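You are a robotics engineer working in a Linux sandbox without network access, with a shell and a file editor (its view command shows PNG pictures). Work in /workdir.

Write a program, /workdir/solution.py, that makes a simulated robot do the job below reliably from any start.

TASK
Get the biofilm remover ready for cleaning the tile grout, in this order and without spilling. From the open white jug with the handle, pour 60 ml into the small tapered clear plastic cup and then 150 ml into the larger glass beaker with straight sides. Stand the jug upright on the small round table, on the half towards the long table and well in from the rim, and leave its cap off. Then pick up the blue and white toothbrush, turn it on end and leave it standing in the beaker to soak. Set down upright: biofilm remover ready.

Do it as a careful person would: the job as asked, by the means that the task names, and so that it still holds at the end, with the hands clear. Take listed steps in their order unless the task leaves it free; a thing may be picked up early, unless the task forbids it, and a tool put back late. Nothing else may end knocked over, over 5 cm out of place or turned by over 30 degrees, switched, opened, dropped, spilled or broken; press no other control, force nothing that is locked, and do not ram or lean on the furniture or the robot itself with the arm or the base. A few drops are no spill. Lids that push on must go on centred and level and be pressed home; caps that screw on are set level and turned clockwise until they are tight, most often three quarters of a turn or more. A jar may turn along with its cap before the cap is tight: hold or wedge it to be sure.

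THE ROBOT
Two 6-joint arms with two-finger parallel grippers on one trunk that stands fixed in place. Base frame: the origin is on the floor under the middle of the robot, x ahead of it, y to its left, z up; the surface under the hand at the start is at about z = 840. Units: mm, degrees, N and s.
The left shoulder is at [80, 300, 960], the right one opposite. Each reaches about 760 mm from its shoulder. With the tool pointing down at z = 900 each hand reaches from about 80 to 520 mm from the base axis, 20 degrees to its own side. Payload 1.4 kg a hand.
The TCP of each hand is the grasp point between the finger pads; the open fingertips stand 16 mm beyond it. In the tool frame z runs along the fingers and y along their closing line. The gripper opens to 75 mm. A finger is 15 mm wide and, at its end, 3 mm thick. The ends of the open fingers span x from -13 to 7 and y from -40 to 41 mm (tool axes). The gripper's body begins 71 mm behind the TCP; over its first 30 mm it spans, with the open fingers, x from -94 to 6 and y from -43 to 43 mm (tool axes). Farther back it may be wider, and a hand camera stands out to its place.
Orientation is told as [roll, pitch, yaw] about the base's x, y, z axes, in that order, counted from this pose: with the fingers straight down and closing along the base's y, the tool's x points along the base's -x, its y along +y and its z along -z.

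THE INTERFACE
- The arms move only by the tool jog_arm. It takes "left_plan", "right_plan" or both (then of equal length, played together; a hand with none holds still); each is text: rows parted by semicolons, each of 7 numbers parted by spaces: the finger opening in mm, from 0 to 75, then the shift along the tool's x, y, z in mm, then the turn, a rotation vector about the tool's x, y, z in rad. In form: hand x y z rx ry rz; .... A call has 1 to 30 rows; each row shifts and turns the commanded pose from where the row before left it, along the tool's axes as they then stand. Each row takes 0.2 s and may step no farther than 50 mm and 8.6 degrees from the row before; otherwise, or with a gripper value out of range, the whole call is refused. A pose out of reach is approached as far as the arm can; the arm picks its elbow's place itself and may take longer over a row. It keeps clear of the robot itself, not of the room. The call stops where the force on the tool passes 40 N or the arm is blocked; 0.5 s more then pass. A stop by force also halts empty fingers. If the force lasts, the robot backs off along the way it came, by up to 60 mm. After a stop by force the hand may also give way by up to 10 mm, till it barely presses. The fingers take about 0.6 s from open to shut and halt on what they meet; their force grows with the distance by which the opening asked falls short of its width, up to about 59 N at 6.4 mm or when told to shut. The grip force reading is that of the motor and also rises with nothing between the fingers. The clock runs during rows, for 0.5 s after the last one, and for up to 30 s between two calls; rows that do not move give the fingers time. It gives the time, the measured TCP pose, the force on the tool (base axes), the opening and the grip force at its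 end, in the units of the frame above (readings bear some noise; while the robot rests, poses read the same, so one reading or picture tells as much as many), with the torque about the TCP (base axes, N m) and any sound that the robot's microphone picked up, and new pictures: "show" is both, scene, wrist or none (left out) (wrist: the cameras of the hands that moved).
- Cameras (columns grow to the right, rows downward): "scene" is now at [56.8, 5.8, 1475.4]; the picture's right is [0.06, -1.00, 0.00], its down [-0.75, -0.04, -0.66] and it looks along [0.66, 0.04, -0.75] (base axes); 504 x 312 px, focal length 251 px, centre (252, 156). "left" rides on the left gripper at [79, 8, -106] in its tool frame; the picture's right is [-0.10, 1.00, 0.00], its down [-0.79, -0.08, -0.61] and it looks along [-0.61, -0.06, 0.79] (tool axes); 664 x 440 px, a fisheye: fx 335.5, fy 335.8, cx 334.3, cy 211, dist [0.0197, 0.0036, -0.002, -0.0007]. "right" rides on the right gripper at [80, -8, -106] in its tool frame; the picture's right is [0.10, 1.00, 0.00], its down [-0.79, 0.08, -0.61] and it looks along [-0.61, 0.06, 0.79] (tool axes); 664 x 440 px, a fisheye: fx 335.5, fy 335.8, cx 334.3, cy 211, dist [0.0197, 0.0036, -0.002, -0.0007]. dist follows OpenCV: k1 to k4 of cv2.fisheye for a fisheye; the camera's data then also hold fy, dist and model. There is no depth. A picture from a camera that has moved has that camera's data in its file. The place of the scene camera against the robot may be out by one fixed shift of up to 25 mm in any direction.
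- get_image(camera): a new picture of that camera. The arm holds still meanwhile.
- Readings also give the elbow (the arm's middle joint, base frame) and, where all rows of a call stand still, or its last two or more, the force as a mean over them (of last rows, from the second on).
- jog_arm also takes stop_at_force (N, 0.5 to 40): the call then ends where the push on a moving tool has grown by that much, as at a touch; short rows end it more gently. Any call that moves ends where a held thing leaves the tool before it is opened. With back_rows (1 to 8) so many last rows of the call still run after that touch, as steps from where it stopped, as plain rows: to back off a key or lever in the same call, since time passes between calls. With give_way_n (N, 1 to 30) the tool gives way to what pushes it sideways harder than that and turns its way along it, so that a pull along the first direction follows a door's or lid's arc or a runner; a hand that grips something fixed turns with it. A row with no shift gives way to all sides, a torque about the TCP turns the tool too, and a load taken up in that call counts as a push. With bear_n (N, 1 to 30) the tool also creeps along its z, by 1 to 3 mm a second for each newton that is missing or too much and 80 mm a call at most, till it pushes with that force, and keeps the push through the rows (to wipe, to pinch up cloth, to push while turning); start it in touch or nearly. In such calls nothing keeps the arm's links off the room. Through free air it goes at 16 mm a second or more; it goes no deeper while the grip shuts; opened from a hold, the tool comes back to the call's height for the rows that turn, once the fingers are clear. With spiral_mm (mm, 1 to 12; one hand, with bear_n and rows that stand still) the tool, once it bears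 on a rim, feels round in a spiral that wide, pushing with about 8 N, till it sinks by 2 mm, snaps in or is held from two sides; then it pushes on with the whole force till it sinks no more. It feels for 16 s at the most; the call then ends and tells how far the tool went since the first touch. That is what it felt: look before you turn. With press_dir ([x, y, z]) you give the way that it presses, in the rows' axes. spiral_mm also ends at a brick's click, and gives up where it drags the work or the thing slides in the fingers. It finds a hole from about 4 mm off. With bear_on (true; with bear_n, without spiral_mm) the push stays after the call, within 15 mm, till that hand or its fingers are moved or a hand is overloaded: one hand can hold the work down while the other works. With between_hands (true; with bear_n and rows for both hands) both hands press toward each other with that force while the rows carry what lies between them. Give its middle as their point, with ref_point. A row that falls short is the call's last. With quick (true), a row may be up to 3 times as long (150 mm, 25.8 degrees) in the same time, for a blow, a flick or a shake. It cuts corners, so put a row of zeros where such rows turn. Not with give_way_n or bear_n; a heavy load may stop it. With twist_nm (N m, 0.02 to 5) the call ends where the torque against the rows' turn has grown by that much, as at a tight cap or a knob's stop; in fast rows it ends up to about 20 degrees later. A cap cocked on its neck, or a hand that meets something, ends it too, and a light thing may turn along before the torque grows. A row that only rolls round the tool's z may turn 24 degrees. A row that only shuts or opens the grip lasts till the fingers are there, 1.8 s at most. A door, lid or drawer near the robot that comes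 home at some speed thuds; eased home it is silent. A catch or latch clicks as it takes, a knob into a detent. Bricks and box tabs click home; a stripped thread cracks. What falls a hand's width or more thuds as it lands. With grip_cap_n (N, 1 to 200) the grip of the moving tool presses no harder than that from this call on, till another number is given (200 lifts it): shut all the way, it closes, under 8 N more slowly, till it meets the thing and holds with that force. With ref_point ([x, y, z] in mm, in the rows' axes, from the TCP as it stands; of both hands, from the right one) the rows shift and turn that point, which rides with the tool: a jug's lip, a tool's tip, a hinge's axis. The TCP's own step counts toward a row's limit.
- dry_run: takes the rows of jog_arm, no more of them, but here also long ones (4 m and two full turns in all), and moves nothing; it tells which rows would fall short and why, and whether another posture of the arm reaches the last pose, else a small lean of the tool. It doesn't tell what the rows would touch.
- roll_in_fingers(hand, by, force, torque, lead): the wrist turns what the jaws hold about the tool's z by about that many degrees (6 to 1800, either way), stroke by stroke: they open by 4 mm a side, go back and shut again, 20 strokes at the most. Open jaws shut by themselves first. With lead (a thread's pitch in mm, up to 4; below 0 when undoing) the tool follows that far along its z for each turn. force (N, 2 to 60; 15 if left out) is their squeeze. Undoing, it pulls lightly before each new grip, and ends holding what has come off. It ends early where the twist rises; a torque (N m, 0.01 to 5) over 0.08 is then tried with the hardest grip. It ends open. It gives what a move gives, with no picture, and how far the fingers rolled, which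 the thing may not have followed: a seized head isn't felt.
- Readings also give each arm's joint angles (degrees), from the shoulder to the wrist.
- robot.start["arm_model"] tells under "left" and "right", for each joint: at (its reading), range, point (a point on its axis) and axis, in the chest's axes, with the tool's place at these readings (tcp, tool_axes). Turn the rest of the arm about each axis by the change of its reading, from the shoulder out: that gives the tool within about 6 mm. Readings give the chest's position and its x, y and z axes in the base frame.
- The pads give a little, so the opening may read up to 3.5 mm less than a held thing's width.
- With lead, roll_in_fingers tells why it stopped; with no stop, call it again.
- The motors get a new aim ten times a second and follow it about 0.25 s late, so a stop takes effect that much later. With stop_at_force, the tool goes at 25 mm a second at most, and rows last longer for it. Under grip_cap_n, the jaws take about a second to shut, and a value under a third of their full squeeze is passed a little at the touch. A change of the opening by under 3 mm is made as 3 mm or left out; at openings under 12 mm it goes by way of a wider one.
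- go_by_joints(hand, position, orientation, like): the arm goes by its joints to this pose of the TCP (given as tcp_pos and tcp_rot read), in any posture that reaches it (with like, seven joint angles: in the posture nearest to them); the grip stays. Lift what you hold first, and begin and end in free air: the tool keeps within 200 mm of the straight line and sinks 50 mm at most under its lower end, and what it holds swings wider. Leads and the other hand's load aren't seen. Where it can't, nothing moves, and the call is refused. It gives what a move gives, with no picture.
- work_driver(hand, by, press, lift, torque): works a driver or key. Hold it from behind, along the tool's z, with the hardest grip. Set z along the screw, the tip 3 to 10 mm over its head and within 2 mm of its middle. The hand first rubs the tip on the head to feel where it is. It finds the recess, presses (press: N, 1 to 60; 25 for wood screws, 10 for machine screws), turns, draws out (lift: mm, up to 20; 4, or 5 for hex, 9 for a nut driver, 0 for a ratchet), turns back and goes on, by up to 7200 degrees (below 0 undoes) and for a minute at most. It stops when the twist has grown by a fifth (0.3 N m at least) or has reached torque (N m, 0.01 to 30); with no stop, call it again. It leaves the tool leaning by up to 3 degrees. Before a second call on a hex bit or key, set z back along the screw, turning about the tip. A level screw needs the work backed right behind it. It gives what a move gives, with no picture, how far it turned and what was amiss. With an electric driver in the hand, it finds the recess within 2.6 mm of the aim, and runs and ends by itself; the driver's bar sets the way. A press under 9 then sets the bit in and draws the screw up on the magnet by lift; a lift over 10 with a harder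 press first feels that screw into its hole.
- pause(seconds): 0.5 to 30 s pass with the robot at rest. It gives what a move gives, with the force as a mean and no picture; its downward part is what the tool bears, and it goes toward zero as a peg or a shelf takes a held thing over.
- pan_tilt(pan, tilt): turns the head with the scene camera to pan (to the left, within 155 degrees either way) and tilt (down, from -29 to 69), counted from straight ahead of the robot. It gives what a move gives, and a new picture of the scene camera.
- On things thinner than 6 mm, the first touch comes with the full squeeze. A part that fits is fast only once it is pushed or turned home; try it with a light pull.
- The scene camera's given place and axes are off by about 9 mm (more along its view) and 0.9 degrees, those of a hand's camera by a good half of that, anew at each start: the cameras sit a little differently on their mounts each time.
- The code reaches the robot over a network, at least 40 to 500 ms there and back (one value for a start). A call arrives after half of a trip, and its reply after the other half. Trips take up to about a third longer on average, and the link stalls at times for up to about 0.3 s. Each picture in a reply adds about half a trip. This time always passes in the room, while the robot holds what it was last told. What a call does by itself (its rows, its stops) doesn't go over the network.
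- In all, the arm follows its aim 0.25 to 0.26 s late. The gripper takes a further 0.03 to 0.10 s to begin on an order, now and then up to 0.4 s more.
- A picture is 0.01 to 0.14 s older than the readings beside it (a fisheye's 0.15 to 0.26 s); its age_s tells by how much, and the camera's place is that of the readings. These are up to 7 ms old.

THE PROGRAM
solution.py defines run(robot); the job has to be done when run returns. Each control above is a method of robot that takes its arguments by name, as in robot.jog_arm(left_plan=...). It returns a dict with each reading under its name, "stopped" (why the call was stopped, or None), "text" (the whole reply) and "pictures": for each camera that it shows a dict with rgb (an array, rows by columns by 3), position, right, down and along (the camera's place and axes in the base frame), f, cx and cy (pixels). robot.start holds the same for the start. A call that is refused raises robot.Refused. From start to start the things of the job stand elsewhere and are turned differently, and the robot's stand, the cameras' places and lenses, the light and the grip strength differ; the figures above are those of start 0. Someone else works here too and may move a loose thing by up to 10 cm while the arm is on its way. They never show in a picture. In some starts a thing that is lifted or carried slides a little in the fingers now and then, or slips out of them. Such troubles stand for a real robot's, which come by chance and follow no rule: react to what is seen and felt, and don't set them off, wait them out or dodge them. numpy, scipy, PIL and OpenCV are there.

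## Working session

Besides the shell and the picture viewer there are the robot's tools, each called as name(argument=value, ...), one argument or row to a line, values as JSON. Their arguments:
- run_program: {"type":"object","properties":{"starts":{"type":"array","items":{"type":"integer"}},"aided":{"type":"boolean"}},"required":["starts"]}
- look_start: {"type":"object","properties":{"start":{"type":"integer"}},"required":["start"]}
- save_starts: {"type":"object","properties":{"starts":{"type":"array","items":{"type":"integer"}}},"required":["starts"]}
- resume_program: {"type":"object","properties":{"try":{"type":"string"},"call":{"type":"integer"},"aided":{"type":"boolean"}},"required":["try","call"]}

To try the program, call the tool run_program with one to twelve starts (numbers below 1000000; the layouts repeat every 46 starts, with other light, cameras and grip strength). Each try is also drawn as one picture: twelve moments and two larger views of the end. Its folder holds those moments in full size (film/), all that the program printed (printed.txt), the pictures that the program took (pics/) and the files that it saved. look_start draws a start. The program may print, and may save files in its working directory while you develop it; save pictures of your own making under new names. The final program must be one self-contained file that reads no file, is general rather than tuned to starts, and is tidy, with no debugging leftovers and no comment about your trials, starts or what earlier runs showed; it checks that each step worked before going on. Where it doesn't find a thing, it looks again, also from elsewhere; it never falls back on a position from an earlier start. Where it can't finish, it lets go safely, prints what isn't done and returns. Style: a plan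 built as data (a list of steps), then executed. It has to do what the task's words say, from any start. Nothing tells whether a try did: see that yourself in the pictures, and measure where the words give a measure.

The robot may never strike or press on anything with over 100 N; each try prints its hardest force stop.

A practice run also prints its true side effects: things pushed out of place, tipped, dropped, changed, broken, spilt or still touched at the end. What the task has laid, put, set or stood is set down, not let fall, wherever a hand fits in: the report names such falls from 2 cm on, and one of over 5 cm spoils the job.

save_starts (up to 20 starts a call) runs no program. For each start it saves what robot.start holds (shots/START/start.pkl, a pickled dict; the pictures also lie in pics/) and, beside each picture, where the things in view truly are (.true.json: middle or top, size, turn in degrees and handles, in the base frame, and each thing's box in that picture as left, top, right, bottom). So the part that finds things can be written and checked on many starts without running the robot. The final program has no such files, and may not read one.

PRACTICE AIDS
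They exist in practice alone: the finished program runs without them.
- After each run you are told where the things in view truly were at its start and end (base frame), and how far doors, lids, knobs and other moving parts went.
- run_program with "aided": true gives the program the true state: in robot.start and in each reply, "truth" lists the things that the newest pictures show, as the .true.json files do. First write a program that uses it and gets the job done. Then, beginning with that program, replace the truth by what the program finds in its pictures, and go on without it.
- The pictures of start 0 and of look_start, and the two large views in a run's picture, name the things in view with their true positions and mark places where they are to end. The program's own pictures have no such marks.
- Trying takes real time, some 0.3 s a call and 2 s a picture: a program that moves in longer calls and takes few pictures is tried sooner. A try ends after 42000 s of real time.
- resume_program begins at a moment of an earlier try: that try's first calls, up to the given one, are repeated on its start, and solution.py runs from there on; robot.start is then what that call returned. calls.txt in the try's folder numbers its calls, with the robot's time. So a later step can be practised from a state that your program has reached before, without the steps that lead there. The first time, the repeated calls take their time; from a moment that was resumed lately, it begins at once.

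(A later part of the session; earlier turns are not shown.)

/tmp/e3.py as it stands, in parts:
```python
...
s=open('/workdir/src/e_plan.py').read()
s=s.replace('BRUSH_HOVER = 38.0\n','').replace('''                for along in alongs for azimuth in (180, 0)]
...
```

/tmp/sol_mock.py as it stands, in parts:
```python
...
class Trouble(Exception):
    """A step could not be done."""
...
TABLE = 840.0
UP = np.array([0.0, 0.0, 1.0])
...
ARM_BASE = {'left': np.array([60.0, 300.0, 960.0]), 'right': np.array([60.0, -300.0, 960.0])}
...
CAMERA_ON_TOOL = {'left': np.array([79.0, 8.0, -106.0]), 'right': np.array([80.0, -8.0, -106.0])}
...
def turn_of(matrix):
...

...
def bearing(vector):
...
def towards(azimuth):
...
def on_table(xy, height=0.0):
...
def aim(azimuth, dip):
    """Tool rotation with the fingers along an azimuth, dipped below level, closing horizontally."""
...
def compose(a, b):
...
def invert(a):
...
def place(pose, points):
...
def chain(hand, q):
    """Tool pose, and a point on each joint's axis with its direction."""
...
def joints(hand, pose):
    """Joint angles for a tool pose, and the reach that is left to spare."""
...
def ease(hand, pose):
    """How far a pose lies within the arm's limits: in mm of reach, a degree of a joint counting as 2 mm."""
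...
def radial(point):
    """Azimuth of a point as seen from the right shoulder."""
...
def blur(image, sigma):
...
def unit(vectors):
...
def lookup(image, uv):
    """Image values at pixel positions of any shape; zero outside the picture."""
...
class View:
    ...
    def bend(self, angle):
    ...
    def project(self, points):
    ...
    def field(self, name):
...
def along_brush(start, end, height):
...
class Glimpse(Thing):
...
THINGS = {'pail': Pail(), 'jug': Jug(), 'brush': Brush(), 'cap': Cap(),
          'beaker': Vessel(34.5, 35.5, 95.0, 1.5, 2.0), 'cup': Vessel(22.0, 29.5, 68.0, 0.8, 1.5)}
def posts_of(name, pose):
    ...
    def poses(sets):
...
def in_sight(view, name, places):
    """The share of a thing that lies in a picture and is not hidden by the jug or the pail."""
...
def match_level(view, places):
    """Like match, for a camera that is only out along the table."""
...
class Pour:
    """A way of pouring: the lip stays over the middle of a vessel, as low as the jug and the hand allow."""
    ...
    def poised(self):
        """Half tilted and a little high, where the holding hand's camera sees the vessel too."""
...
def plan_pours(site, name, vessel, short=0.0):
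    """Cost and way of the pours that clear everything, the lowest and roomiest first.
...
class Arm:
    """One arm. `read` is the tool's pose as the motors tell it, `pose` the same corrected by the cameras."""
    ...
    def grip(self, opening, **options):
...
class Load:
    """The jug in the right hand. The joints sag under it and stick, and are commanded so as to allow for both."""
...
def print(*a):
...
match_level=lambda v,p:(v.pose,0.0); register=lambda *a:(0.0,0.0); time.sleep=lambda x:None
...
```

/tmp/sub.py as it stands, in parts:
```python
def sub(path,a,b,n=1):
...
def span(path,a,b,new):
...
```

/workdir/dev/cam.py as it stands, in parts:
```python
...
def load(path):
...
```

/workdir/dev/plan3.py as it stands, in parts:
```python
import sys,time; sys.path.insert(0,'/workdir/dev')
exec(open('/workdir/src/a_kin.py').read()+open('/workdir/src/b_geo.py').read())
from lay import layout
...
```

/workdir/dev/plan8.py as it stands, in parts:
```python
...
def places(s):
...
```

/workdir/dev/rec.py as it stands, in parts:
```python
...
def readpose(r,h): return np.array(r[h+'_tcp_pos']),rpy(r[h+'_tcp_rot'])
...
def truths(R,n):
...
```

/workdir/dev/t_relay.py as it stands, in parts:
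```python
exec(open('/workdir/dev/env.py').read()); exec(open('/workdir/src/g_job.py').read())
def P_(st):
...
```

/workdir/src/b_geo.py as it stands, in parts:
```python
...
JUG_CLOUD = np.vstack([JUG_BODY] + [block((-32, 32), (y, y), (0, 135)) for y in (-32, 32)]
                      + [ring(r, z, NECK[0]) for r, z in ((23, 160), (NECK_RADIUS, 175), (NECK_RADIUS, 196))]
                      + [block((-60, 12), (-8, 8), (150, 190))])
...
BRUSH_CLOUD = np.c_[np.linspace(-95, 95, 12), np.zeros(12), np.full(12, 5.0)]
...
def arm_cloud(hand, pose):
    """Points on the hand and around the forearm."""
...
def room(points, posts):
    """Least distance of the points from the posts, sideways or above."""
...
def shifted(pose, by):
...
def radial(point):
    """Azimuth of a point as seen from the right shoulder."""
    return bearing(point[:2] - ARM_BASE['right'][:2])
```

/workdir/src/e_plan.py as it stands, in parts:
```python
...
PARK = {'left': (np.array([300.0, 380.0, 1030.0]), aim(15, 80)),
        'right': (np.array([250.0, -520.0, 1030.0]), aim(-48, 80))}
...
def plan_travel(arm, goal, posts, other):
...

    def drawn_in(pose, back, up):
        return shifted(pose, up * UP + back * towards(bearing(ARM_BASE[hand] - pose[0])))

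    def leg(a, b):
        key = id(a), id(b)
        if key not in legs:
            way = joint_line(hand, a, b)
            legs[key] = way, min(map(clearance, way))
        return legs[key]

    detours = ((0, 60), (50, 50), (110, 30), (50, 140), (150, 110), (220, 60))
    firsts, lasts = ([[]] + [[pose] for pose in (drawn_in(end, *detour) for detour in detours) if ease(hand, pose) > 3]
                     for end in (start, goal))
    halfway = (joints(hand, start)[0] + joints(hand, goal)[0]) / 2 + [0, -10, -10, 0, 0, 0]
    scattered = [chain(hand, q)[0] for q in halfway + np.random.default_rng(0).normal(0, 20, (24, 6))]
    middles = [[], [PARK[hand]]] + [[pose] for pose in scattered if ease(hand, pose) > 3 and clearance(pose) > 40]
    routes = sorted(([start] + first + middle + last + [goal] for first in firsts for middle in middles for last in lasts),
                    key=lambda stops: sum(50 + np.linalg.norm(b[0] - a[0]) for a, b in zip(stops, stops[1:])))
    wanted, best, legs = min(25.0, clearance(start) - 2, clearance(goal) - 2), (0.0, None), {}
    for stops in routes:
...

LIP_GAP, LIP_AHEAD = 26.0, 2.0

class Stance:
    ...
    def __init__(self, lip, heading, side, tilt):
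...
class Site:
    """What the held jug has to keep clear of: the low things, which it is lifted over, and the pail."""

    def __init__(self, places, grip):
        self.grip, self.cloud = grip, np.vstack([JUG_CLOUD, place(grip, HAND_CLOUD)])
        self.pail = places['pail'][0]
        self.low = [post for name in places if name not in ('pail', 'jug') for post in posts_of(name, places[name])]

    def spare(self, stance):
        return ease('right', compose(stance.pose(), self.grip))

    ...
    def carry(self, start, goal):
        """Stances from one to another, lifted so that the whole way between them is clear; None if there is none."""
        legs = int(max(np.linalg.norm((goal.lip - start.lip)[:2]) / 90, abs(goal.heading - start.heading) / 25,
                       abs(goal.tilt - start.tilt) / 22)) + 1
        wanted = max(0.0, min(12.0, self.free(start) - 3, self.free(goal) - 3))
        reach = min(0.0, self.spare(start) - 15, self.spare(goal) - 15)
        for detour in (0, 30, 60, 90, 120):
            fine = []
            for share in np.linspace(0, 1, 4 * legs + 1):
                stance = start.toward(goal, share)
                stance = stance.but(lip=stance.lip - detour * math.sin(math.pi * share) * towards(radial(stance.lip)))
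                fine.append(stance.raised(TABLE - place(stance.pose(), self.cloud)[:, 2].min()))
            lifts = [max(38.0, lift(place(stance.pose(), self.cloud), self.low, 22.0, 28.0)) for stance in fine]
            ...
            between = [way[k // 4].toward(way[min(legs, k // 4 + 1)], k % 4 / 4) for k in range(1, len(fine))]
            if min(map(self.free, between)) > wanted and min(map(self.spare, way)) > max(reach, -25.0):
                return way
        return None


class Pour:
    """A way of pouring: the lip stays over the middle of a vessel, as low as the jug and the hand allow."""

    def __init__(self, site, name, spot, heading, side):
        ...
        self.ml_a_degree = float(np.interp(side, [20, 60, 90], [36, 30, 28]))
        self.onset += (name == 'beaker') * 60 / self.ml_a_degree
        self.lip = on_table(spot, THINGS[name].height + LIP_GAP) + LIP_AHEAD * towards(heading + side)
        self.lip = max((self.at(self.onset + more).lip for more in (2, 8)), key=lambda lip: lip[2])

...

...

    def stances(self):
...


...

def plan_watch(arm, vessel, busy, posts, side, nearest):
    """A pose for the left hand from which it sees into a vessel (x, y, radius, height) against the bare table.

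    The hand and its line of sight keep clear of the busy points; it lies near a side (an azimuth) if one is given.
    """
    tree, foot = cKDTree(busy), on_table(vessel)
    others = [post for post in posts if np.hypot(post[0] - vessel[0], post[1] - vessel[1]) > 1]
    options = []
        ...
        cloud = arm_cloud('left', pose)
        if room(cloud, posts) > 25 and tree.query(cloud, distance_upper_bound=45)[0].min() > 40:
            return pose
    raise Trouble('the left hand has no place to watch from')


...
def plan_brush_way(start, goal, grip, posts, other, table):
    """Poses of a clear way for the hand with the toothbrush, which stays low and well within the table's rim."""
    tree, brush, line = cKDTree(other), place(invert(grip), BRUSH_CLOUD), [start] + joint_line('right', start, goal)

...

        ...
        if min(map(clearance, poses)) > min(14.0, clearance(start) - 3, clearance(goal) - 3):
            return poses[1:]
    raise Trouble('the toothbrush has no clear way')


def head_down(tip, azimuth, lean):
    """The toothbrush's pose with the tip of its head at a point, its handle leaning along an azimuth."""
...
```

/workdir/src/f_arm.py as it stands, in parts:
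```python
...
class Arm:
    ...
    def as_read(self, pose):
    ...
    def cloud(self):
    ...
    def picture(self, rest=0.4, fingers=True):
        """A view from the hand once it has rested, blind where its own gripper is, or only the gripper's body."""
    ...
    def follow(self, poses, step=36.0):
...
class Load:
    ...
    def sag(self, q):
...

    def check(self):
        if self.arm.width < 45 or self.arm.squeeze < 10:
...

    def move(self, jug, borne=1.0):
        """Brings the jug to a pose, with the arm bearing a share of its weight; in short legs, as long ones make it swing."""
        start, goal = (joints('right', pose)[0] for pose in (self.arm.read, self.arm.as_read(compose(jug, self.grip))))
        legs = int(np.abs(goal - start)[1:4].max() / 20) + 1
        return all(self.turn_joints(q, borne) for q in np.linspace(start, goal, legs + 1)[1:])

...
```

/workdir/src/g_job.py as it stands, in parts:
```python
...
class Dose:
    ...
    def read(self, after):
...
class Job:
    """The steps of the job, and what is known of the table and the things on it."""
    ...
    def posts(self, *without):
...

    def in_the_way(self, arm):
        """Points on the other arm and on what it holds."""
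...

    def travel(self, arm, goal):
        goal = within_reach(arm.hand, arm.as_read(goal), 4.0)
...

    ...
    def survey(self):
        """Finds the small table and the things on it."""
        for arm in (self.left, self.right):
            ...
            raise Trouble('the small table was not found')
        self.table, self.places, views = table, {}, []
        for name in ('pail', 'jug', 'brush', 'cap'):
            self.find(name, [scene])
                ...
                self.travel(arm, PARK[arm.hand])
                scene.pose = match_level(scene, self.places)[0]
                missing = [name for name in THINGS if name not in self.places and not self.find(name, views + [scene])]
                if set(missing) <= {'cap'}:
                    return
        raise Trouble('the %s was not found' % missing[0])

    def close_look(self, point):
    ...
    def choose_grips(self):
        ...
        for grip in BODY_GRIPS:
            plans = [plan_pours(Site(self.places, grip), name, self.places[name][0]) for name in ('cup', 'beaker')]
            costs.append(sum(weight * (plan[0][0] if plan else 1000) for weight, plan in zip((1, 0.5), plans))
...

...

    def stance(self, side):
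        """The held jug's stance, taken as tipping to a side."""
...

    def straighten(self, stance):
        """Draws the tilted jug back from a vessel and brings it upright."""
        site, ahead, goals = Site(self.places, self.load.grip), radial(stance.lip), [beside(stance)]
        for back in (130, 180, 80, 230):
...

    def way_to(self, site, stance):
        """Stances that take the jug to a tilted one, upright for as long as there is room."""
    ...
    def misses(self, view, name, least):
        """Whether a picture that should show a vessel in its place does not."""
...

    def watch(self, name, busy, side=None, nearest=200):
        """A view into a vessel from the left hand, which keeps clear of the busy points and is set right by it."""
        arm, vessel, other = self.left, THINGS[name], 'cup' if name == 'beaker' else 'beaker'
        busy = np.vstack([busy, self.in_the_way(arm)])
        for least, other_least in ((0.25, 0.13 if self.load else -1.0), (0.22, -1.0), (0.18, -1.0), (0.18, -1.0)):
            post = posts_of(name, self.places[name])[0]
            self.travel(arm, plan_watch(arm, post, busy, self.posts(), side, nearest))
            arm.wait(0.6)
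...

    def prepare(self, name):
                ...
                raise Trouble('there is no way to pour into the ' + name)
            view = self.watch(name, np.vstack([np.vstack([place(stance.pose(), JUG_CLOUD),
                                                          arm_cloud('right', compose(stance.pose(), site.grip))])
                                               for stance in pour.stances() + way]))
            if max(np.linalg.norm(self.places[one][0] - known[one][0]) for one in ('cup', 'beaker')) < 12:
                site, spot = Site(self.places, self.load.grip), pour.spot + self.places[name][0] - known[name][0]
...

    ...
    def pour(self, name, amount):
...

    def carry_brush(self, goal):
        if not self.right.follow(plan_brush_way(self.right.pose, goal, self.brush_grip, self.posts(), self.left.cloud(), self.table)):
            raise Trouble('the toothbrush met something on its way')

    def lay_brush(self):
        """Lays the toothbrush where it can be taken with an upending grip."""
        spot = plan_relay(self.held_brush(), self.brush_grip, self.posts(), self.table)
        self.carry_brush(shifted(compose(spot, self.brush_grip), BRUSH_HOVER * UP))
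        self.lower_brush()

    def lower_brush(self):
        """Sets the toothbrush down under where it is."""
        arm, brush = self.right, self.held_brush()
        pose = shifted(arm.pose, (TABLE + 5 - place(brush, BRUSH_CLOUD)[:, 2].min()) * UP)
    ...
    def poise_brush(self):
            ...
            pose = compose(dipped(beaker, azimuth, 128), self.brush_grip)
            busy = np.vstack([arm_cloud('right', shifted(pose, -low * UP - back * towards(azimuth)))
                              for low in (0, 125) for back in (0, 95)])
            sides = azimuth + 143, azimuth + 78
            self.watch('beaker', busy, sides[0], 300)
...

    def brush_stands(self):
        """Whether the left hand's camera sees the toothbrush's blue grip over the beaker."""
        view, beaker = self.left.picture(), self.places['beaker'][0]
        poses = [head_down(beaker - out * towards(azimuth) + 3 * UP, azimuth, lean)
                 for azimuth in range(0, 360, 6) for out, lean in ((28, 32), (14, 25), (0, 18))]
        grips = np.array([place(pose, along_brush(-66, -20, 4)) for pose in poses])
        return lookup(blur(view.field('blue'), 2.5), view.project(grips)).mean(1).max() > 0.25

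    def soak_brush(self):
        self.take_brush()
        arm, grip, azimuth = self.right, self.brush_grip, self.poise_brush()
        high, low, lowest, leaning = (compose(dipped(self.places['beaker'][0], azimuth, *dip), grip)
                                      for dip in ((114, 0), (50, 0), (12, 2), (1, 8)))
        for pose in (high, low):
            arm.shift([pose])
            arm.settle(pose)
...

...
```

```bash
cd /workdir; grep -n "##" runs/032_start105/log.txt | grep -v "LIP\|READ\|WATCH\|TIP" | cut -c1-140; n=$(grep -n "no clear way" runs/032_start105/log.txt | head -1 | cut -d: -f1); sed -n "$((n-28)),$((n+6))p" runs/032_start105/log.txt | cut -c1-170
```

```text
1:## survey () @0
32:## take_jug () @79
78:## DROPPED @193
251:## DROPPED @564
312:## DROPPED @688
377:## pour ('cup', 60.0) @822
392:      . prepare ## PLAN cup side 60 heading 17 lip z 108 onset 65.3 grip [-20.4   3.1 128.6] cpu 2.5 @844
546:## pour ('beaker', 150.0) @4276
557:      . prepare ## PLAN beaker side 90 heading 21 lip z 121 onset 78.4 grip [-20.4   2.6 130.4] cpu 5.5 @4301
691:## stand_jug () @6320
726:## take_brush () @6396
776:## soak_brush () @6560
790:## TROUBLE the toothbrush has no clear way @6617
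901:## park () @6940
905:## END @6952
      . find brush True err [14.5 -2. ] -1 cpu 0.3 @6525
330 t=586.9 jog_arm right travel/steer/play [544.4, -367.2, 901.9] w 38.0 F [-8.8, 3.3, -1.9]  @6535
331 t=588.0 jog_arm right settle/steer/play [544.1, -368.7, 898.5] w 38.0 F [-12.2, 4.8, -1.8]  @6537
332 get_image {'camera': 'right'} take_brush/grasp_brush/aim_at_brush/picture @6540
      . search brush 1.69 err [-0.7 -7.9] -1 cpu 0.3 @6541
      . nudge brush 1.62 moved [-15.   -4.7] err [-0.5 -6.7] -1 cpu 0.0 @6541
      . find brush True err [-0.7 -7.9] -1 cpu 0.4 @6541
      . fuse [-14.8  -5.1   1.6] from [array([-15.2,  -5.9,   0. ])] cpu 0.0 @6541
333 t=590.5 jog_arm right follow/steer/play [534.2, -371.7, 863.0] w 38.0 F [8.5, -3.3, 2.8]  @6544
334 t=591.5 jog_arm right settle/steer/play [533.7, -372.2, 863.2] w 38.0 F [8.6, -0.9, 2.0]  @6545
335 t=592.5 jog_arm right settle/steer/play [527.3, -374.8, 863.2] w 38.0 F [2.8, -0.2, -1.2]  @6546
336 t=594.0 jog_arm right follow/steer/play [527.9, -373.9, 861.2] w 38.2 F [4.2, -1.2, 9.0]  @6550
337 t=596.6 jog_arm right grasp_brush/grip/play [521.9, -372.3, 860.6] w 14.3 F [-3.4, 0.1, 7.3]  @6556
338 t=598.2 jog_arm right follow/steer/play [525.1, -380.9, 890.4] w 14.3 F [-5.5, 2.4, -1.5]  @6560
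## soak_brush () @6560
339 t=603.0 jog_arm left travel/steer/play [474.0, 25.2, 1009.7] w 75.0 F [-6.4, 6.2, -2.7]  @6574
340 t=604.4 pause right g/watch/wait [526.1, -381.6, 891.6] w 14.3 F [-4.1, 1.2, -1.4]  @6577
341 get_image {'camera': 'left'} g/watch/look/picture @6580
      . register 0.88 1.73 turn [-0.3 -0.4 -3.5] shift [19.8  0.7  3.2] cpu 1.0 @6581
      . nudge cap 0.46 moved [-18.8  18.5] err [-3.5 11.3]  cpu 0.0 @6581
      . nudge beaker 0.53 moved [ 0.4 -1. ] err [22.  -6.8]  cpu 0.0 @6581
      . nudge cup 0.29 moved [ 1.3 -1.8] err [ 21.9 -11. ]  cpu 0.0 @6581
      . nudge glimpse 0.53 cpu 0.0 @6581
      . misses beaker False cpu 0.0 @6581
      . nudge glimpse 0.29 cpu 0.0 @6581
      . misses cup False cpu 0.0 @6581
      . locate beaker 0.54 moved [-1.7 -0.2  1.6] turn  cpu 0.2 @6582
      . watch ## WATCH beaker az 170 dist 315 high 187 cpu 2.6 @6582
## TROUBLE the toothbrush has no clear way @6617
342 t=640.7 jog_arm right follow/steer/play [528.6, -349.1, 885.0] w 14.3 F [7.3, -2.0, 0.0]  @6702
343 t=642.5 jog_arm right follow/steer/play [531.4, -349.8, 861.2] w 14.3 F [-0.2, -0.8, 5.7]  @6708
344 t=644.1 jog_arm right lower_brush/grip/play [540.2, -352.0, 863.1] w 38.2 F [2.7, -1.9, 5.8]  @6712
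345 t=645.8 jog_arm right follow/steer/play [525.9, -348.0, 895.4] w 38.3 F [-6.3, 0.7, -2.6]  @6715
346 t=649.6 jog_arm left travel/steer/play [284.3, 390.4, 1028.0] w 75.0 F [0.8, -0.4, 1.9]  @6723
347 t=652.7 jog_arm right travel/steer/play [252.9, -521.3, 1026.1] w 75.0 F [2.8, -2.9, 2.5]  @6728
```

```bash
cd /workdir; cp -r src bak/src_ctx15a; cat > /tmp/e.py <<'E'
exec(open('/tmp/sub.py').read())
P,A,J='src/e_plan.py','src/f_arm.py','src/g_job.py'
sub(P,'LIP_GAP, LIP_AHEAD = 26.0, 2.0','LIP_GAP, LIP_BEHIND = 26.0, 4.0')
sub(P,"+ LIP_GAP) + LIP_AHEAD * towards","+ LIP_GAP) - LIP_BEHIND * towards")
sub(P,'"""A way of pouring: the lip stays over the middle of a vessel, as low as the jug and the hand allow."""','"""A way of pouring: the lip stays just short of a vessel\'s middle, as low as the jug and the hand allow."""')
sub(P,"""    def __init__(self, places, grip):
        self.grip, self.cloud = grip,""","""    def __init__(self, places, arm, grip):
        self.arm, self.grip, self.cloud = arm, grip,""")
sub(P,"return ease('right', compose(stance.pose(), self.grip))","return ease('right', self.arm.as_read(compose(stance.pose(), self.grip)))")
sub(P,"""        reach = min(0.0, self.spare(start) - 15, self.spare(goal) - 15)
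""","""        reach = np.clip(min(self.spare(start), self.spare(goal)) - 15, -25.0, 0.0)
        best = min(reach, -15.0), None
""")
sub(P,"""            if min(map(self.free, between)) > wanted and min(map(self.spare, way)) > max(reach, -25.0):
                return way
        return None
""","""            if min(map(self.free, between)) > wanted:
                best = max(best, (min(map(self.spare, way)), way), key=lambda one: one[0])
                if best[0] > reach:
                    break
        return best[1]
""")
sub(P,"def plan_watch(arm, vessel, busy, posts, side, nearest):","def plan_watch(arm, vessel, busy, ordered, posts, side, nearest):")
sub(P,"""it lies near a side (an azimuth) if one is given.
    \"\"\"
    tree, foot = cKDTree(busy), on_table(vessel)""","""it lies near a side (an azimuth) if one is given.
    In the motors' terms it also keeps clear of the points that the other arm is ordered to, or those orders are refused.
    \"\"\"
    tree, orders, foot = cKDTree(busy), cKDTree(ordered), on_table(vessel)""")
sub(P,"""        if room(cloud, posts) > 25 and tree.query(cloud, distance_upper_bound=45)[0].min() > 40:
            return pose""","""        if (room(cloud, posts) > 25 and tree.query(cloud, distance_upper_bound=45)[0].min() > 40
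                and orders.query(arm_cloud('left', arm.as_read(pose)), distance_upper_bound=45)[0].min() > 24):
            return pose""")
sub(A,"""    def check(self):""","""    def order(self, pose):
        \"\"\"About where the tool has to be ordered so that it comes to a pose.\"\"\"
        q = joints('right', self.arm.as_read(pose))[0]
        return chain('right', q - self.sag(q))[0]

    def check(self):""")
sub(A,"""        start, goal = (joints('right', pose)[0] for pose in (self.arm.read, self.arm.as_read(compose(jug, self.grip))))
""","""        start, goal = (joints('right', pose)[0] for pose in (self.arm.read, drawn_in(self.arm.as_read(compose(jug, self.grip)))))
""")
sub('src/b_geo.py',"""    return bearing(point[:2] - ARM_BASE['right'][:2])
""","""    return bearing(point[:2] - ARM_BASE['right'][:2])


def drawn_in(pose):
    \"\"\"A pose of the right hand, drawn level towards the shoulder so far that the elbow keeps a little bend.\"\"\"
    for _ in range(3):
        q, spare = joints('right', pose)
        pose = shifted(pose, -max(0.0, 3 - spare) * towards(q[0]))
    return pose
""")
sub(P,"def drawn_in(pose, back, up):","def withdrawn(pose, back, up):")
sub(P,"(drawn_in(end, *detour)","(withdrawn(end, *detour)")
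sub(J,"Site(self.places, grip)","Site(self.places, self.right, grip)")
sub(J,"Site(self.places, self.load.grip)","self.site()",0)
sub(J,"""    def stance(self, side):""","""    def site(self):
        return Site(self.places, self.right, self.load.grip)

    def stance(self, side):""")
sub(J,"""    def watch(self, name, busy, side=None, nearest=200):
        \"\"\"A view into a vessel from the left hand, which keeps clear of the busy points and is set right by it.\"\"\"
        arm, vessel, other = self.left, THINGS[name], 'cup' if name == 'beaker' else 'beaker'
        busy = np.vstack([busy, self.in_the_way(arm)])
""","""    def watch(self, name, poses, side=None, nearest=200):
        \"\"\"A view into a vessel from the left hand, which is set right by it and leaves the right one room for its poses.\"\"\"
        arm, vessel, other = self.left, THINGS[name], 'cup' if name == 'beaker' else 'beaker'
        busy = np.vstack([self.right_cloud(pose) for pose in poses + [self.right.pose]])
        ordered = np.vstack([arm_cloud('right', (self.load.order if self.load else self.right.as_read)(pose)) for pose in poses])
""")
sub(J,"plan_watch(arm, post, busy, self.posts(), side, nearest)","plan_watch(arm, post, busy, ordered, self.posts(), side, nearest)")
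span(J,"    def in_the_way(self, arm):","    def travel(self, arm, goal):","""    def right_cloud(self, pose):
        \"\"\"Points on the right arm and on what it holds, with its tool at a pose.\"\"\"
        clouds = [arm_cloud('right', pose)]
        if self.load:
            clouds.append(place(compose(pose, invert(self.load.grip)), JUG_CLOUD))
        if self.brush_grip is not None:
            clouds.append(place(compose(pose, invert(self.brush_grip)), BRUSH_CLOUD))
        return np.vstack(clouds)

    def in_the_way(self, arm):
        return self.left.cloud() if arm is self.right else self.right_cloud(self.right.pose)

""")
E
python3 /tmp/e.py; cat /tmp/sub.py; grep -n "def in_the_way" -A6 src/g_job.py; grep -rn "Site(\|plan_watch(\|\.watch\b" dev/*.py | cut -c1-110 | head -20
```

```text
def sub(path,a,b,n=1):
    path='/workdir/'+path; s=open(path).read(); assert s.count(a)>=1,(path,a); open(path,'w').write(s.replace(a,b) if n==0 else s.replace(a,b,n))
def span(path,a,b,new):
    path='/workdir/'+path; s=open(path).read(); i=s.index(a); j=s.index(b,i); open(path,'w').write(s[:i]+new+s[j:])
100:    def in_the_way(self, arm):
101-        return self.left.cloud() if arm is self.right else self.right_cloud(self.right.pose)
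102-
103-    def travel(self, arm, goal):
104-        goal = within_reach(arm.hand, arm.as_read(goal), 4.0)
105-        for _ in range(3):
106-            if not arm.steer(plan_travel(arm, goal, self.posts(), self.in_the_way(arm))):
dev/plan3.py:17:        w=plan_watch(V,busy,posts,55)
dev/plan8.py:8:        site=Site(P,g); pl=[plan_pours(site,n,P[n][0]) for n in('cup','beaker')]; c=[p[0][0] if
dev/plan8.py:14:        w=plan_watch(posts_of(n,P[n])[0],busy,posts); e=place(w,CAMERA_ON_TOOL['left'])-P[n][0
dev/pourx.py:29:            try: s.travel(s.left,plan_watch(posts_of(name,s.places[name])[0],s.right.cloud(),s
dev/t_pl.py:12:        site=Site(P,g); pl=plan_pours(site,'cup',P['cup'][0])
```

```bash
cd /workdir; cat > /tmp/e.py <<'E'
exec(open('/tmp/sub.py').read())
P,A,J='src/e_plan.py','src/f_arm.py','src/g_job.py'
span(J,"            view = self.watch(name, np.vstack([np.vstack(","            if max(np.linalg.norm(self.places[one][0] - known","""            view = self.watch(name, [compose(stance.pose(), site.grip) for stance in pour.stances() + way])
""")
span(J,"            busy = np.vstack([arm_cloud('right', shifted(pose, -low","            sides = azimuth + 143","""            busy = [shifted(pose, -low * UP - back * towards(azimuth)) for low in (0, 125) for back in (0, 95)]
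""")
span(J,"    def brush_stands(self):","    def soak_brush(self):","""    def brush_stands(self):
        \"\"\"Whether one hand's camera or the other's sees the toothbrush's blue grip over the beaker.\"\"\"
        poses = [head_down(self.places['beaker'][0] - out * towards(azimuth) + 3 * UP, azimuth, lean)
                 for azimuth in range(0, 360, 3) for out, lean in ((28, 32), (28, 28), (14, 25), (0, 18))]
        grips = np.array([place(pose, along_brush(-66, -20, 4)) for pose in poses])
        for arm in (self.left, self.right):
            view = arm.picture()
            blue = blur(view.field('blue'), 1.5)
            aside = 14 * unit(np.cross(grips[:, -1] - grips[:, 0], grips[:, 0] - view.pose[0]))[:, None]
            along, *sides = (lookup(blue, view.project(grips + side * aside)).mean(1) for side in (0, -1, 1))
            if np.max(along - np.maximum(*sides)) > 0.15:
                return True
        return False

""")
span(J,"    def carry_brush(self, goal):","    def lay_brush(self):","""    def carry_brush(self, goal):
        \"\"\"Takes the toothbrush along a clear way; where there is none, the left hand makes room.\"\"\"
        def plan():
            return plan_brush_way(self.right.pose, goal, self.brush_grip, self.posts(), self.left.cloud(), self.table)

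        way = plan()
        if way is None:
            self.travel(self.left, PARK['left'])
            way = plan()
        if way is None or not self.right.follow(way):
            raise Trouble('the toothbrush has no clear way')

""")
sub(P,"""            return poses[1:]
    raise Trouble('the toothbrush has no clear way')""","""            return poses[1:]
    return None""")
sub(P,'''"""Poses of a clear way for the hand with the toothbrush, which stays low and well within the table's rim."""''','''"""Poses of a clear way for the hand with the toothbrush, which stays low and well within the table's rim; or None."""''')
sub(J,'''        """Finds the small table and the things on it."""''','''        """Finds the small table and the things on it. A vessel found before keeps its place unless it is seen to be gone."""''')
sub(J,"""        self.table, self.places, views = table, {}, []
""","""        self.places = {name: compose(compose(table, invert(self.table)), self.places[name])
                       for name in ('cup', 'beaker') if name in self.places}
        self.table, kept, views = table, list(self.places), []
""")
sub(J,"""                scene.pose = match_level(scene, self.places)[0]
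""","""                scene.pose = match_level(scene, self.places)[0]
                for name in kept:
                    able = [view for view in views if name in self.places and in_sight(view, name, self.places) > 0.6]
                    if able and all(self.misses(view, name, 0.13) for view in able):
                        del self.places[name]
""")
E
python3 /tmp/e.py; cat dev/env.py; cat dev/log1.py | cut -c1-170
```

```text
import sys,glob,time,json,pickle,os; sys.path.insert(0,'/workdir/dev')
exec(''.join(open(f).read() for f in sorted(glob.glob('/workdir/src/[a-f]_*.py'))))
from cam import load; from lay import layout
def V(path,opening=75):
    v=View(load(path))
    for h in ('left','right'):
        if path.endswith(h+'.png'): v.cover(h,opening)
    return v
def bgr(v): return np.clip(v.rgb[:,:,::-1],0,255).astype(np.uint8).copy()
def dots(im,uv,col=(0,255,0),sc=1,r=1):
    for p in np.reshape(uv,(-1,2)):
        if np.abs(p).max()<5000: cv2.circle(im,(int((p[0]+.5)*sc*16),int((p[1]+.5)*sc*16)),int(r*16),col,-1,cv2.LINE_AA,4)
def sheet(ims,nc,path='/workdir/dev/g.png',sc=1):
    h=max(i.shape[0] for i in ims); w=max(i.shape[1] for i in ims)
    ims=[cv2.copyMakeBorder(i,0,h-i.shape[0],0,w-i.shape[1],0) for i in ims]
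    while len(ims)%nc: ims.append(ims[0]*0)
    g=np.vstack([np.hstack(ims[i:i+nc]) for i in range(0,len(ims),nc)])
    cv2.imwrite(path,g if sc==1 else cv2.resize(g,None,fx=sc,fy=sc,interpolation=cv2.INTER_AREA))
np.set_printoptions(precision=1,suppress=True,linewidth=170)
# logging of perception against the truth (where aided)
_J=[]; _i4=Job.__init__
def _init4(s,robot): _i4(s,robot); _J.append(s)
Job.__init__=_init4
def _name(t): return ([k for k,v in THINGS.items() if v is t]+['held brush'])[0]
def _err(name,pose):
    try: t=true_pose(_J[0].robot,name)
    except Exception: return ''
    return 'err %s %s'%((pose[0]-t[0])[:2],'' if THINGS[name].round else '%.0f'%wrap(heading_of(pose)-heading_of(t)))
def _wrap(name,say,owner=None):
    f=getattr(owner,name) if owner else globals()[name]
    def g(*a,**k):
        t=time.process_time(); r=f(*a,**k)
        try: print('      .',name,say(r,*a,**k),'cpu %.1f'%(time.process_time()-t))
        except Exception as e: print('      .',name,'log failed',repr(e))
        return r
    setattr(owner,name,g) if owner else globals().__setitem__(name,g)
_wrap('find_table',lambda r,v:'%s %.0f %.2f'%(r[0][0],heading_of(r[0]),r[1]))
_vi=View.__init__
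def _vi2(s,p): _vi(s,p); s.reported=s.pose
View.__init__=_vi2
_wrap('register',lambda r,v,t,d:'%.2f %.2f turn %s shift %s'%(*r,turn_of(v.pose[1]@v.reported[1].T),v.pose[0]-v.reported[0]))
_wrap('misses',lambda r,s,v,n,l:'%s %s'%(n,'## MISSED' if r else False),Job)
_wrap('nudge',lambda r,v,t,p,d:'glimpse %.2f'%r[1] if isinstance(t,Glimpse) else '%s %.2f moved %s %s'%(_name(t),r[1],(r[0][0]-p[0])[:2],_err(_name(t),r[0])))
_wrap('search',lambda r,v,t,*a:'%s %.2f %s'%(_name(t),r[1],_err(_name(t),r[0])))
_wrap('locate',lambda r,v,t,p,*a:'%s %.2f moved %s turn %s'%(_name(t),r[1],place(r[0],a[0])-place(p,a[0]),'' if t.round else turn_of(r[0][1]@p[1].T)))
_wrap('fuse',lambda r,s,d:'%s from %s'%(r,[x[0] for x in s]))
_wrap('find',lambda r,s,n,*a:'%s %s %s'%(n,r,_err(n,s.places[n]) if r else ''),Job)
_wrap('close_look',lambda r,s,*a:'%s offset %s'%(r,s.right.offset),Job)
_wrap('brush_stands',lambda r,s:r,Job)
def _lip(r,s,pour,*a):
    if not s.robot.truth: return '## LIP %s'%r
    t=true_jug(s.robot,s.load.pose[1]); b=s.load.pose; l=lip_on_jug(pour.side); v=true_pose(s.robot,pour.name)[0]
    return '## LIP %s true lip-vessel %s believed-true %s tilt %.1f true %.1f turn err %s'%(pour.name,place(t,l)-v,place(b,l)-s.places[pour.name][0]-place(t,l)+v,s.stance
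_wrap('sight_lip',_lip,Job)
_wrap('prepare',lambda r,s,n:'## PLAN %s side %d heading %.0f lip z %.0f onset %.1f grip %s'%(n,r[0].side,r[0].heading,r[0].lip[2]-TABLE,r[0].onset,s.load.grip[0]),Job)
_att=Job.attempt
def _att2(s,step,args): print('##',step.__name__,args); return _att(s,step,args)
Job.attempt=_att2
_ti=Trouble.__init__
def _ti2(s,*a): _ti(s,*a); print('## TROUBLE',*a)
Trouble.__init__=_ti2
def _di(s,*a): print('## DROPPED')
Dropped.__init__=_di
_wrap('see_load',lambda r,s,*a:'%s grip %s pivot %s'%(r,s.load.grip[0],turn_of(s.load.grip[1]@aim(0,0).T)),Job)
def _gone(r,s,v): return '%s %.3f'%(r,np.percentile((s.redness(v,s.foot)-s.stood).mean(0),75))+' ## GONE'*bool(r)
_wrap('is_gone',_gone,Gauge)
def _watch(r,s,name,busy,*a):
    e=compose(s.left.pose,(CAMERA_ON_TOOL['left'],np.eye(3)))[0]-s.places[name][0]; s.tag=(name,'watch'); s.gauges=getattr(s,'gauges',[])+[r]
    return '## WATCH %s az %.0f dist %.0f high %.0f'%(name,bearing(e),np.hypot(*e[:2]),e[2])
_wrap('watch',_watch,Job)
def _read(r,s,after):
    f=s.flow; vol,fit=s.gauge.volumes,s.gauge.last; s.job.tag=(s.pour.name,f.tilt)
    _REC[-1].update(dose=dict(name=s.pour.name,when=f.time,tilts=list(f.tilts),trip=s.trip,poured=s.job.poured[s.pour.name],onset=s.pour.onset,m=s.pour.ml_a_degree,side=s
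    return '## READ t %.2f tilt %.1f best %.0f (%.2f) poured %.1f [%.0f %.0f] stream %.1f onset %.1f k %.2f'%(f.time,f.tilt,vol[fit.argmax()],fit.max(),f.likely(f.poured)
_gr=Gauge.read
def _gr2(s,*a): s.last=_gr(s,*a); return s.last
Gauge.read=_gr2
_wrap('read',_read,Dose)
def _tip(r,s,tilt):
    j=s.job; out='## TIP %.1f got %.1f trip %.2f'%(tilt,s.flow.tilt,s.trip)
    if j.robot.truth:
        t=true_jug(j.robot,j.load.pose[1]); d=place(t,lip_on_jug(s.pour.side))-true_pose(j.robot,s.pour.name)[0]
        out+=' true %.1f lip ahead/aside/z %s'%(math.degrees(math.acos(t[1][2,2])),d@rz(s.pour.heading+s.pour.side))
    return out
_wrap('tip',_tip,Dose)
```

```bash
cd /workdir; cat > dev/t_prep.py <<'E'
exec(open('/workdir/dev/rec.py').read()); exec(open('/workdir/src/g_job.py').read())
def stub(r):
    j=Job.__new__(Job); j.places,j.table,j.brush_grip,j.side=dict(r['places']),r['table'],r['brush_grip'],90.
    for h in('left','right'):
        a=Arm.__new__(Arm); a.hand=h; a.read=a.command=readpose(r,h); a.offset,a.twist=r['fix'][h]; setattr(j,h,a)
    j.load=Load(j.right,r['grip']) if r['grip'] is not None else None
    return j
if __name__=='__main__':
  for d in sorted(sum([glob.glob('/workdir/runs/'+a) for a in sys.argv[1:]],[])):
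    R=pickle.load(open(d+'/rec.pkl','rb')); plans=[l for l in open(d+'/log.txt') if 'PLAN' in l or 'WATCH' in l]; seen=-9
    for i,r in enumerate(R):
        if r.get('call')=='pause' and 'watch' in r['stack'] and r.get('grip') is not None and r['n']>seen+12:
            seen=r['n']; j=stub(r); name=[x for x in R[i:] if x.get('tag')][3]['tag'][0] if 0 else None
            name=next((x['tag'][0] for x in R[i+2:] if x.get('tag')),'cup')
            site=j.site(); t=time.time(); ps=plan_pours(site,name,j.places[name][0])
            pour,way=next((p for p in ((pour,j.way_to(site,pour.poised())) for _,pour in ps[:20]) if p[1]),(None,None))
            if pour is None: print(d[18:],r['n'],name,'NO POUR',len(ps)); continue
            poses=[compose(s.pose(),site.grip) for s in pour.stances()+way]
            busy=np.vstack([j.right_cloud(p) for p in poses+[j.right.pose]]); ordered=np.vstack([arm_cloud('right',j.load.order(p)) for p in poses])
            out=''
            for o in (np.zeros((1,3)),ordered):
                try:
                    w=plan_watch(j.left,posts_of(name,j.places[name])[0],busy,o,j.posts(),None,200); e=place(w,CAMERA_ON_TOOL['left'])-j.places[name][0]
                    out+=' | az %.0f dist %.0f high %.0f gap %.0f'%(bearing(e),np.hypot(*e[:2]),e[2],cKDTree(ordered).query(arm_cloud('left',j.left.as_read(w)))[0].min())
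                except Trouble as e: out+=' | NO WATCH'
            print(d[18:],r['n'],name,'side',pour.side,'head %.0f z %.0f short %.0f spare %.0f'%(pour.heading,pour.lip[2]-TABLE,np.linalg.norm(pour.spot-j.places[name][0]),min(map(site.spare,pour.stances()[1:]))),out,'%.0fs'%(time.time()-t),flush=True)
E
python3 dev/t_prep.py '032*' 2>&1 | tail -40
```

```text
start101 54 cup NO POUR 0
start101 109 beaker side 90 head 17 z 121 short 0 spare 64  | az 115 dist 212 high 110 gap 61 | az 115 dist 212 high 110 gap 61 4s
start105 177 cup side 60 head 17 z 108 short 0 spare 38  | az 130 dist 320 high 160 gap 71 | az 130 dist 320 high 160 gap 71 2s
start105 242 beaker side 90 head 21 z 121 short 0 spare 46  | az 115 dist 212 high 110 gap 57 | az 115 dist 212 high 110 gap 57 4s
start110 51 cup side 90 head -17 z 94 short 0 spare 42  | az 125 dist 356 high 210 gap 40 | az 125 dist 356 high 210 gap 40 2s
start110 123 cup side 90 head -36 z 94 short 0 spare 20  | az 115 dist 404 high 160 gap 14 | az 110 dist 416 high 160 gap 56 2s
start110 137 cup side 90 head -4 z 94 short 0 spare 67  | az 110 dist 392 high 160 gap 99 | az 110 dist 392 high 160 gap 99 2s
start110 199 cup side 90 head -23 z 94 short 0 spare 27  | az 110 dist 476 high 135 gap 43 | az 110 dist 476 high 135 gap 43 2s
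start119 52 cup side 90 head -19 z 145 short 0 spare 7  | az 125 dist 332 high 160 gap 66 | az 125 dist 332 high 160 gap 66 2s
start119 122 beaker side 90 head 18 z 121 short 0 spare 69  | az 115 dist 212 high 110 gap 62 | az 115 dist 212 high 110 gap 62 4s
start122 38 cup side 90 head -18 z 162 short 8 spare 5  | az 125 dist 356 high 185 gap 72 | az 125 dist 356 high 185 gap 72 2s
start122 98 beaker side 90 head 18 z 121 short 0 spare 53  | az 105 dist 212 high 110 gap 84 | az 105 dist 212 high 110 gap 84 4s
start122 135 beaker side 90 head 19 z 121 short 0 spare 47  | az 105 dist 212 high 110 gap 88 | az 105 dist 212 high 110 gap 88 4s
start125 40 cup side 70 head -5 z 107 short 0 spare 13  | az 135 dist 344 high 210 gap 21 | az 130 dist 344 high 185 gap 30 2s
start125 100 beaker side 90 head 19 z 121 short 0 spare 34  | az 105 dist 212 high 110 gap 78 | az 105 dist 212 high 110 gap 78 4s
start131 52 cup side 90 head -20 z 149 short 12 spare 7  | az 125 dist 356 high 185 gap 43 | az 125 dist 356 high 185 gap 43 2s
start131 86 cup side 80 head -9 z 127 short 8 spare 0  | az 135 dist 332 high 185 gap 13 | az 130 dist 332 high 185 gap 30 2s
start131 144 beaker side 90 head 22 z 121 short 0 spare 60  | az 105 dist 212 high 110 gap 28 | az 105 dist 212 high 110 gap 28 4s
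start135 26 cup side 90 head 4 z 94 short 0 spare 65  | az 145 dist 320 high 185 gap 25 | az 145 dist 320 high 185 gap 25 2s
start135 77 beaker side 90 head -24 z 121 short 0 spare 21  | az 100 dist 284 high 110 gap 48 | az 100 dist 284 high 110 gap 48 4s
start92 65 cup side 65 head 18 z 102 short 0 spare 35  | az 120 dist 284 high 135 gap 66 | az 120 dist 284 high 135 gap 66 2s
start92 138 beaker side 90 head 7 z 121 short 0 spare 72  | az 110 dist 224 high 110 gap 36 | az 110 dist 224 high 110 gap 36 4s
start94 51 cup side 90 head -21 z 161 short 4 spare 4  | az 130 dist 380 high 185 gap 54 | az 130 dist 380 high 185 gap 54 2s
start94 105 beaker side 90 head 17 z 121 short 0 spare 55  | az 120 dist 212 high 110 gap 54 | az 120 dist 212 high 110 gap 54 4s
start95 117 cup side 90 head 4 z 94 short 0 spare 50  | az 150 dist 344 high 210 gap 16 | az 150 dist 368 high 210 gap 30 2s
start95 174 beaker side 90 head -22 z 121 short 0 spare 31  | az 115 dist 296 high 110 gap 30 | az 115 dist 296 high 110 gap 30 4s
start99 67 cup side 90 head -8 z 94 short 0 spare 73  | az 125 dist 296 high 185 gap 41 | az 125 dist 296 high 185 gap 41 3s
start99 118 beaker side 90 head -13 z 121 short 0 spare 39  | az 100 dist 248 high 110 gap 63 | az 100 dist 248 high 110 gap 63 4s
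```

```bash
cd /workdir; grep -h "PLAN cup" runs/032_start{101,122,94,131,119}/log.txt | cut -c1-120; grep -h "TIP" runs/032_start{101,122,94,131}/log.txt | awk '{print}' | cut -c14-110 | sed -n '2p;4p;13p;15p;25p;27p;37p;39p'; cat dev/lay.py | head -20; cat > /tmp/a.py <<'E'
exec(open('/workdir/dev/t_prep.py').read().split("if __name__")[0])
R=REC('032_start101'); r=[x for x in R if x['n']==54][0]; j=stub(r); site=j.site()
print({k:p[0][:2] for k,p in j.places.items()}, j.load.grip[0], turn_of(j.load.grip[1]@aim(0,0).T), j.right.offset)
print({k:p[0][:2] for k,p in truths(R,54).items()})
v=j.places['cup'][0]; ahead=radial(v)
for side in range(30,121,10):
    row=[]
    for h in range(-51,45,9):
        p=Pour(site,'cup',v,ahead+h,side); st=p.stances()[1:]
        row.append('%4.0f/%-3.0f/%3.0f'%(min(map(site.spare,st)),min(map(site.free,st)),p.lip[2]-TABLE))
    print(side,' '.join(row))
E
python3 /tmp/a.py
```

```text
      . prepare ## PLAN cup side 75 heading 0 lip z 113 onset 71.0 grip [-25.2  -4.6 128. ] cpu 3.1 @273
      . prepare ## PLAN cup side 75 heading -3 lip z 132 onset 71.0 grip [-24.2   3.6 137.5] cpu 3.7 @216
      . prepare ## PLAN cup side 70 heading 0 lip z 119 onset 69.1 grip [-23.1   7.3 136.8] cpu 2.5 @302
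      . prepare ## PLAN cup side 70 heading -3 lip z 112 onset 69.1 grip [-15.3  -0.6 129.3] cpu 2.7 @314
      . prepare ## PLAN cup side 65 heading 3 lip z 105 onset 67.2 grip [ -5.7  -0.8 122. ] cpu 2.9 @513
      . prepare ## PLAN cup side 75 heading -1 lip z 115 onset 71.0 grip [ -8.7   1.5 126.4] cpu 3.1 @273
# TIP 70.2 got 71.8 trip 0.12 true 70.1 lip ahead/aside/z [  0.3  11.3 103.2] cpu 0.1 @1193
# TIP 74.4 got 76.0 trip 0.12 true 75.1 lip ahead/aside/z [-5.2 14.5 98.4] cpu 0.1 @1791
# TIP 85.6 got 86.0 trip 0.14 true 84.1 lip ahead/aside/z [  0.2   0.9 128.9] cpu 0.1 @4557
# TIP 65.9 got 65.2 trip 0.20 true 65.0 lip ahead/aside/z [  2.7   8.9 140.1] cpu 0.1 @558
# TIP 73.5 got 74.1 trip 0.18 true 74.2 lip ahead/aside/z [  0.3  -0.8 144.4] cpu 0.2 @4937
# TIP 67.3 got 67.4 trip 0.36 true 68.1 lip ahead/aside/z [  0.8   0.5 114.7] cpu 0.1 @972
# TIP 81.5 got 82.3 trip 0.35 true 84.0 lip ahead/aside/z [ -6.6   0.3 117. ] cpu 0.2 @4304
# TIP 77.1 got 77.0 trip 0.35 true 79.0 lip ahead/aside/z [ -6.3   0.2 118.6] cpu 0.1 @5264
import json,numpy as np
def layout(s):
    th={}
    for c in ['scene','left','right']:
        for t in json.load(open(f'/workdir/shots/{s}/pics/000_{c}.true.json'))['things']: th.setdefault(t['name'],t)
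    B=np.array(th['lab beaker']['centre'][:2]); j=th['biofilm remover jug']
    return dict(beaker=B,cup=np.array(th['dosing cup']['centre'][:2]),jug=np.array(j['centre'][:2]),hd=(j['yaw']+360)%360-180,
      pail=B+[202,-236],centre=B+[10,-289],cap=B+[-27,-329],tb=np.array(th['toothbrush']['centre'][:2]),tby=th['toothbrush']['yaw'],all=th)
{'pail': array([ 854.1, -176.6]), 'brush': array([551.8, -12.7]), 'cap': array([ 610.8, -253. ]), 'beaker': array([659.4,  68.4]), 'cup': array([782.6,  20.2])} [-25.2  -4.6 128. ] [-0.6 -0.8  0.3] [-2.6 -3.8 -3.5]
{'jug': array([641., -75.]), 'beaker': array([656.,  67.]), 'cup': array([783.,  26.]), 'brush': array([552., -14.]), 'cap': array([ 629., -262.]), 'pail': array([ 859., -169.])}
30 -282/88 /214 -238/86 /180 -192/77 /136 -164/72 /129 -144/61 /129 -129/51 /129 -119/36 /129 -115/15 /129 -117/-9 /129 -124/-37/129 -137/-66/129
40 -260/86 /173 -213/77 /140 -174/71 /125 -145/60 /125 -121/50 /125 -102/34 /125  -90/12 /125  -85/-12/125  -85/-40/125  -93/-70/125 -106/-89/125
50 -238/77 /141 -190/71 /120 -150/60 /117 -117/49 /117  -90/33 /117  -69/11 /117  -56/-15/117  -50/-43/117  -51/-74/117  -60/-89/117  -78/-93/117
60 -208/67 /126 -156/61 /114 -111/50 /108  -76/31 /108  -49/9  /108  -30/-17/108  -18/-45/108  -14/-76/108  -18/-89/108  -34/-95/108  -60/-89/108
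70 -163/57 /122 -110/46 /121  -66/30 /113  -32/8  /105   -7/-18/ 98    9/-47/ 96   17/-78/ 96   17/-89/ 96    3/-95/ 96  -19/-90/ 96  -46/-90/ 96
80  -98/41 /136  -54/23 /131  -21/2  /126    5/-23/120   24/-51/116   34/-80/113   39/-90/ 94   29/-92/ 94   12/-93/ 94  -12/-92/ 94  -41/-86/ 94
90  -41/22 /151  -11/-3 /147   13/-28/143   32/-53/140   43/-80/138   48/-89/ 94   42/-90/ 94   28/-93/ 94    7/-94/ 94  -20/-84/ 94  -51/-87/ 94
100  -14/-9 /168   11/-35/165   30/-58/163   41/-79/163   44/-91/106   39/-93/ 95   26/-94/ 95    7/-92/117  -19/-81/114  -50/-93/109  -86/-92/ 95
110   -6/-39/189   14/-62/187   28/-76/184   33/-82/155   26/-84/145   13/-90/145   -6/-87/167  -34/-81/145  -66/-96/145 -104/-94/145 -150/-87/145
120  -10/-46/213    4/-60/210   12/-69/200    5/-73/190   -8/-83/190  -28/-78/190  -55/-91/190  -87/-94/190 -125/-92/190 -169/-79/190 -220/-95/190
```

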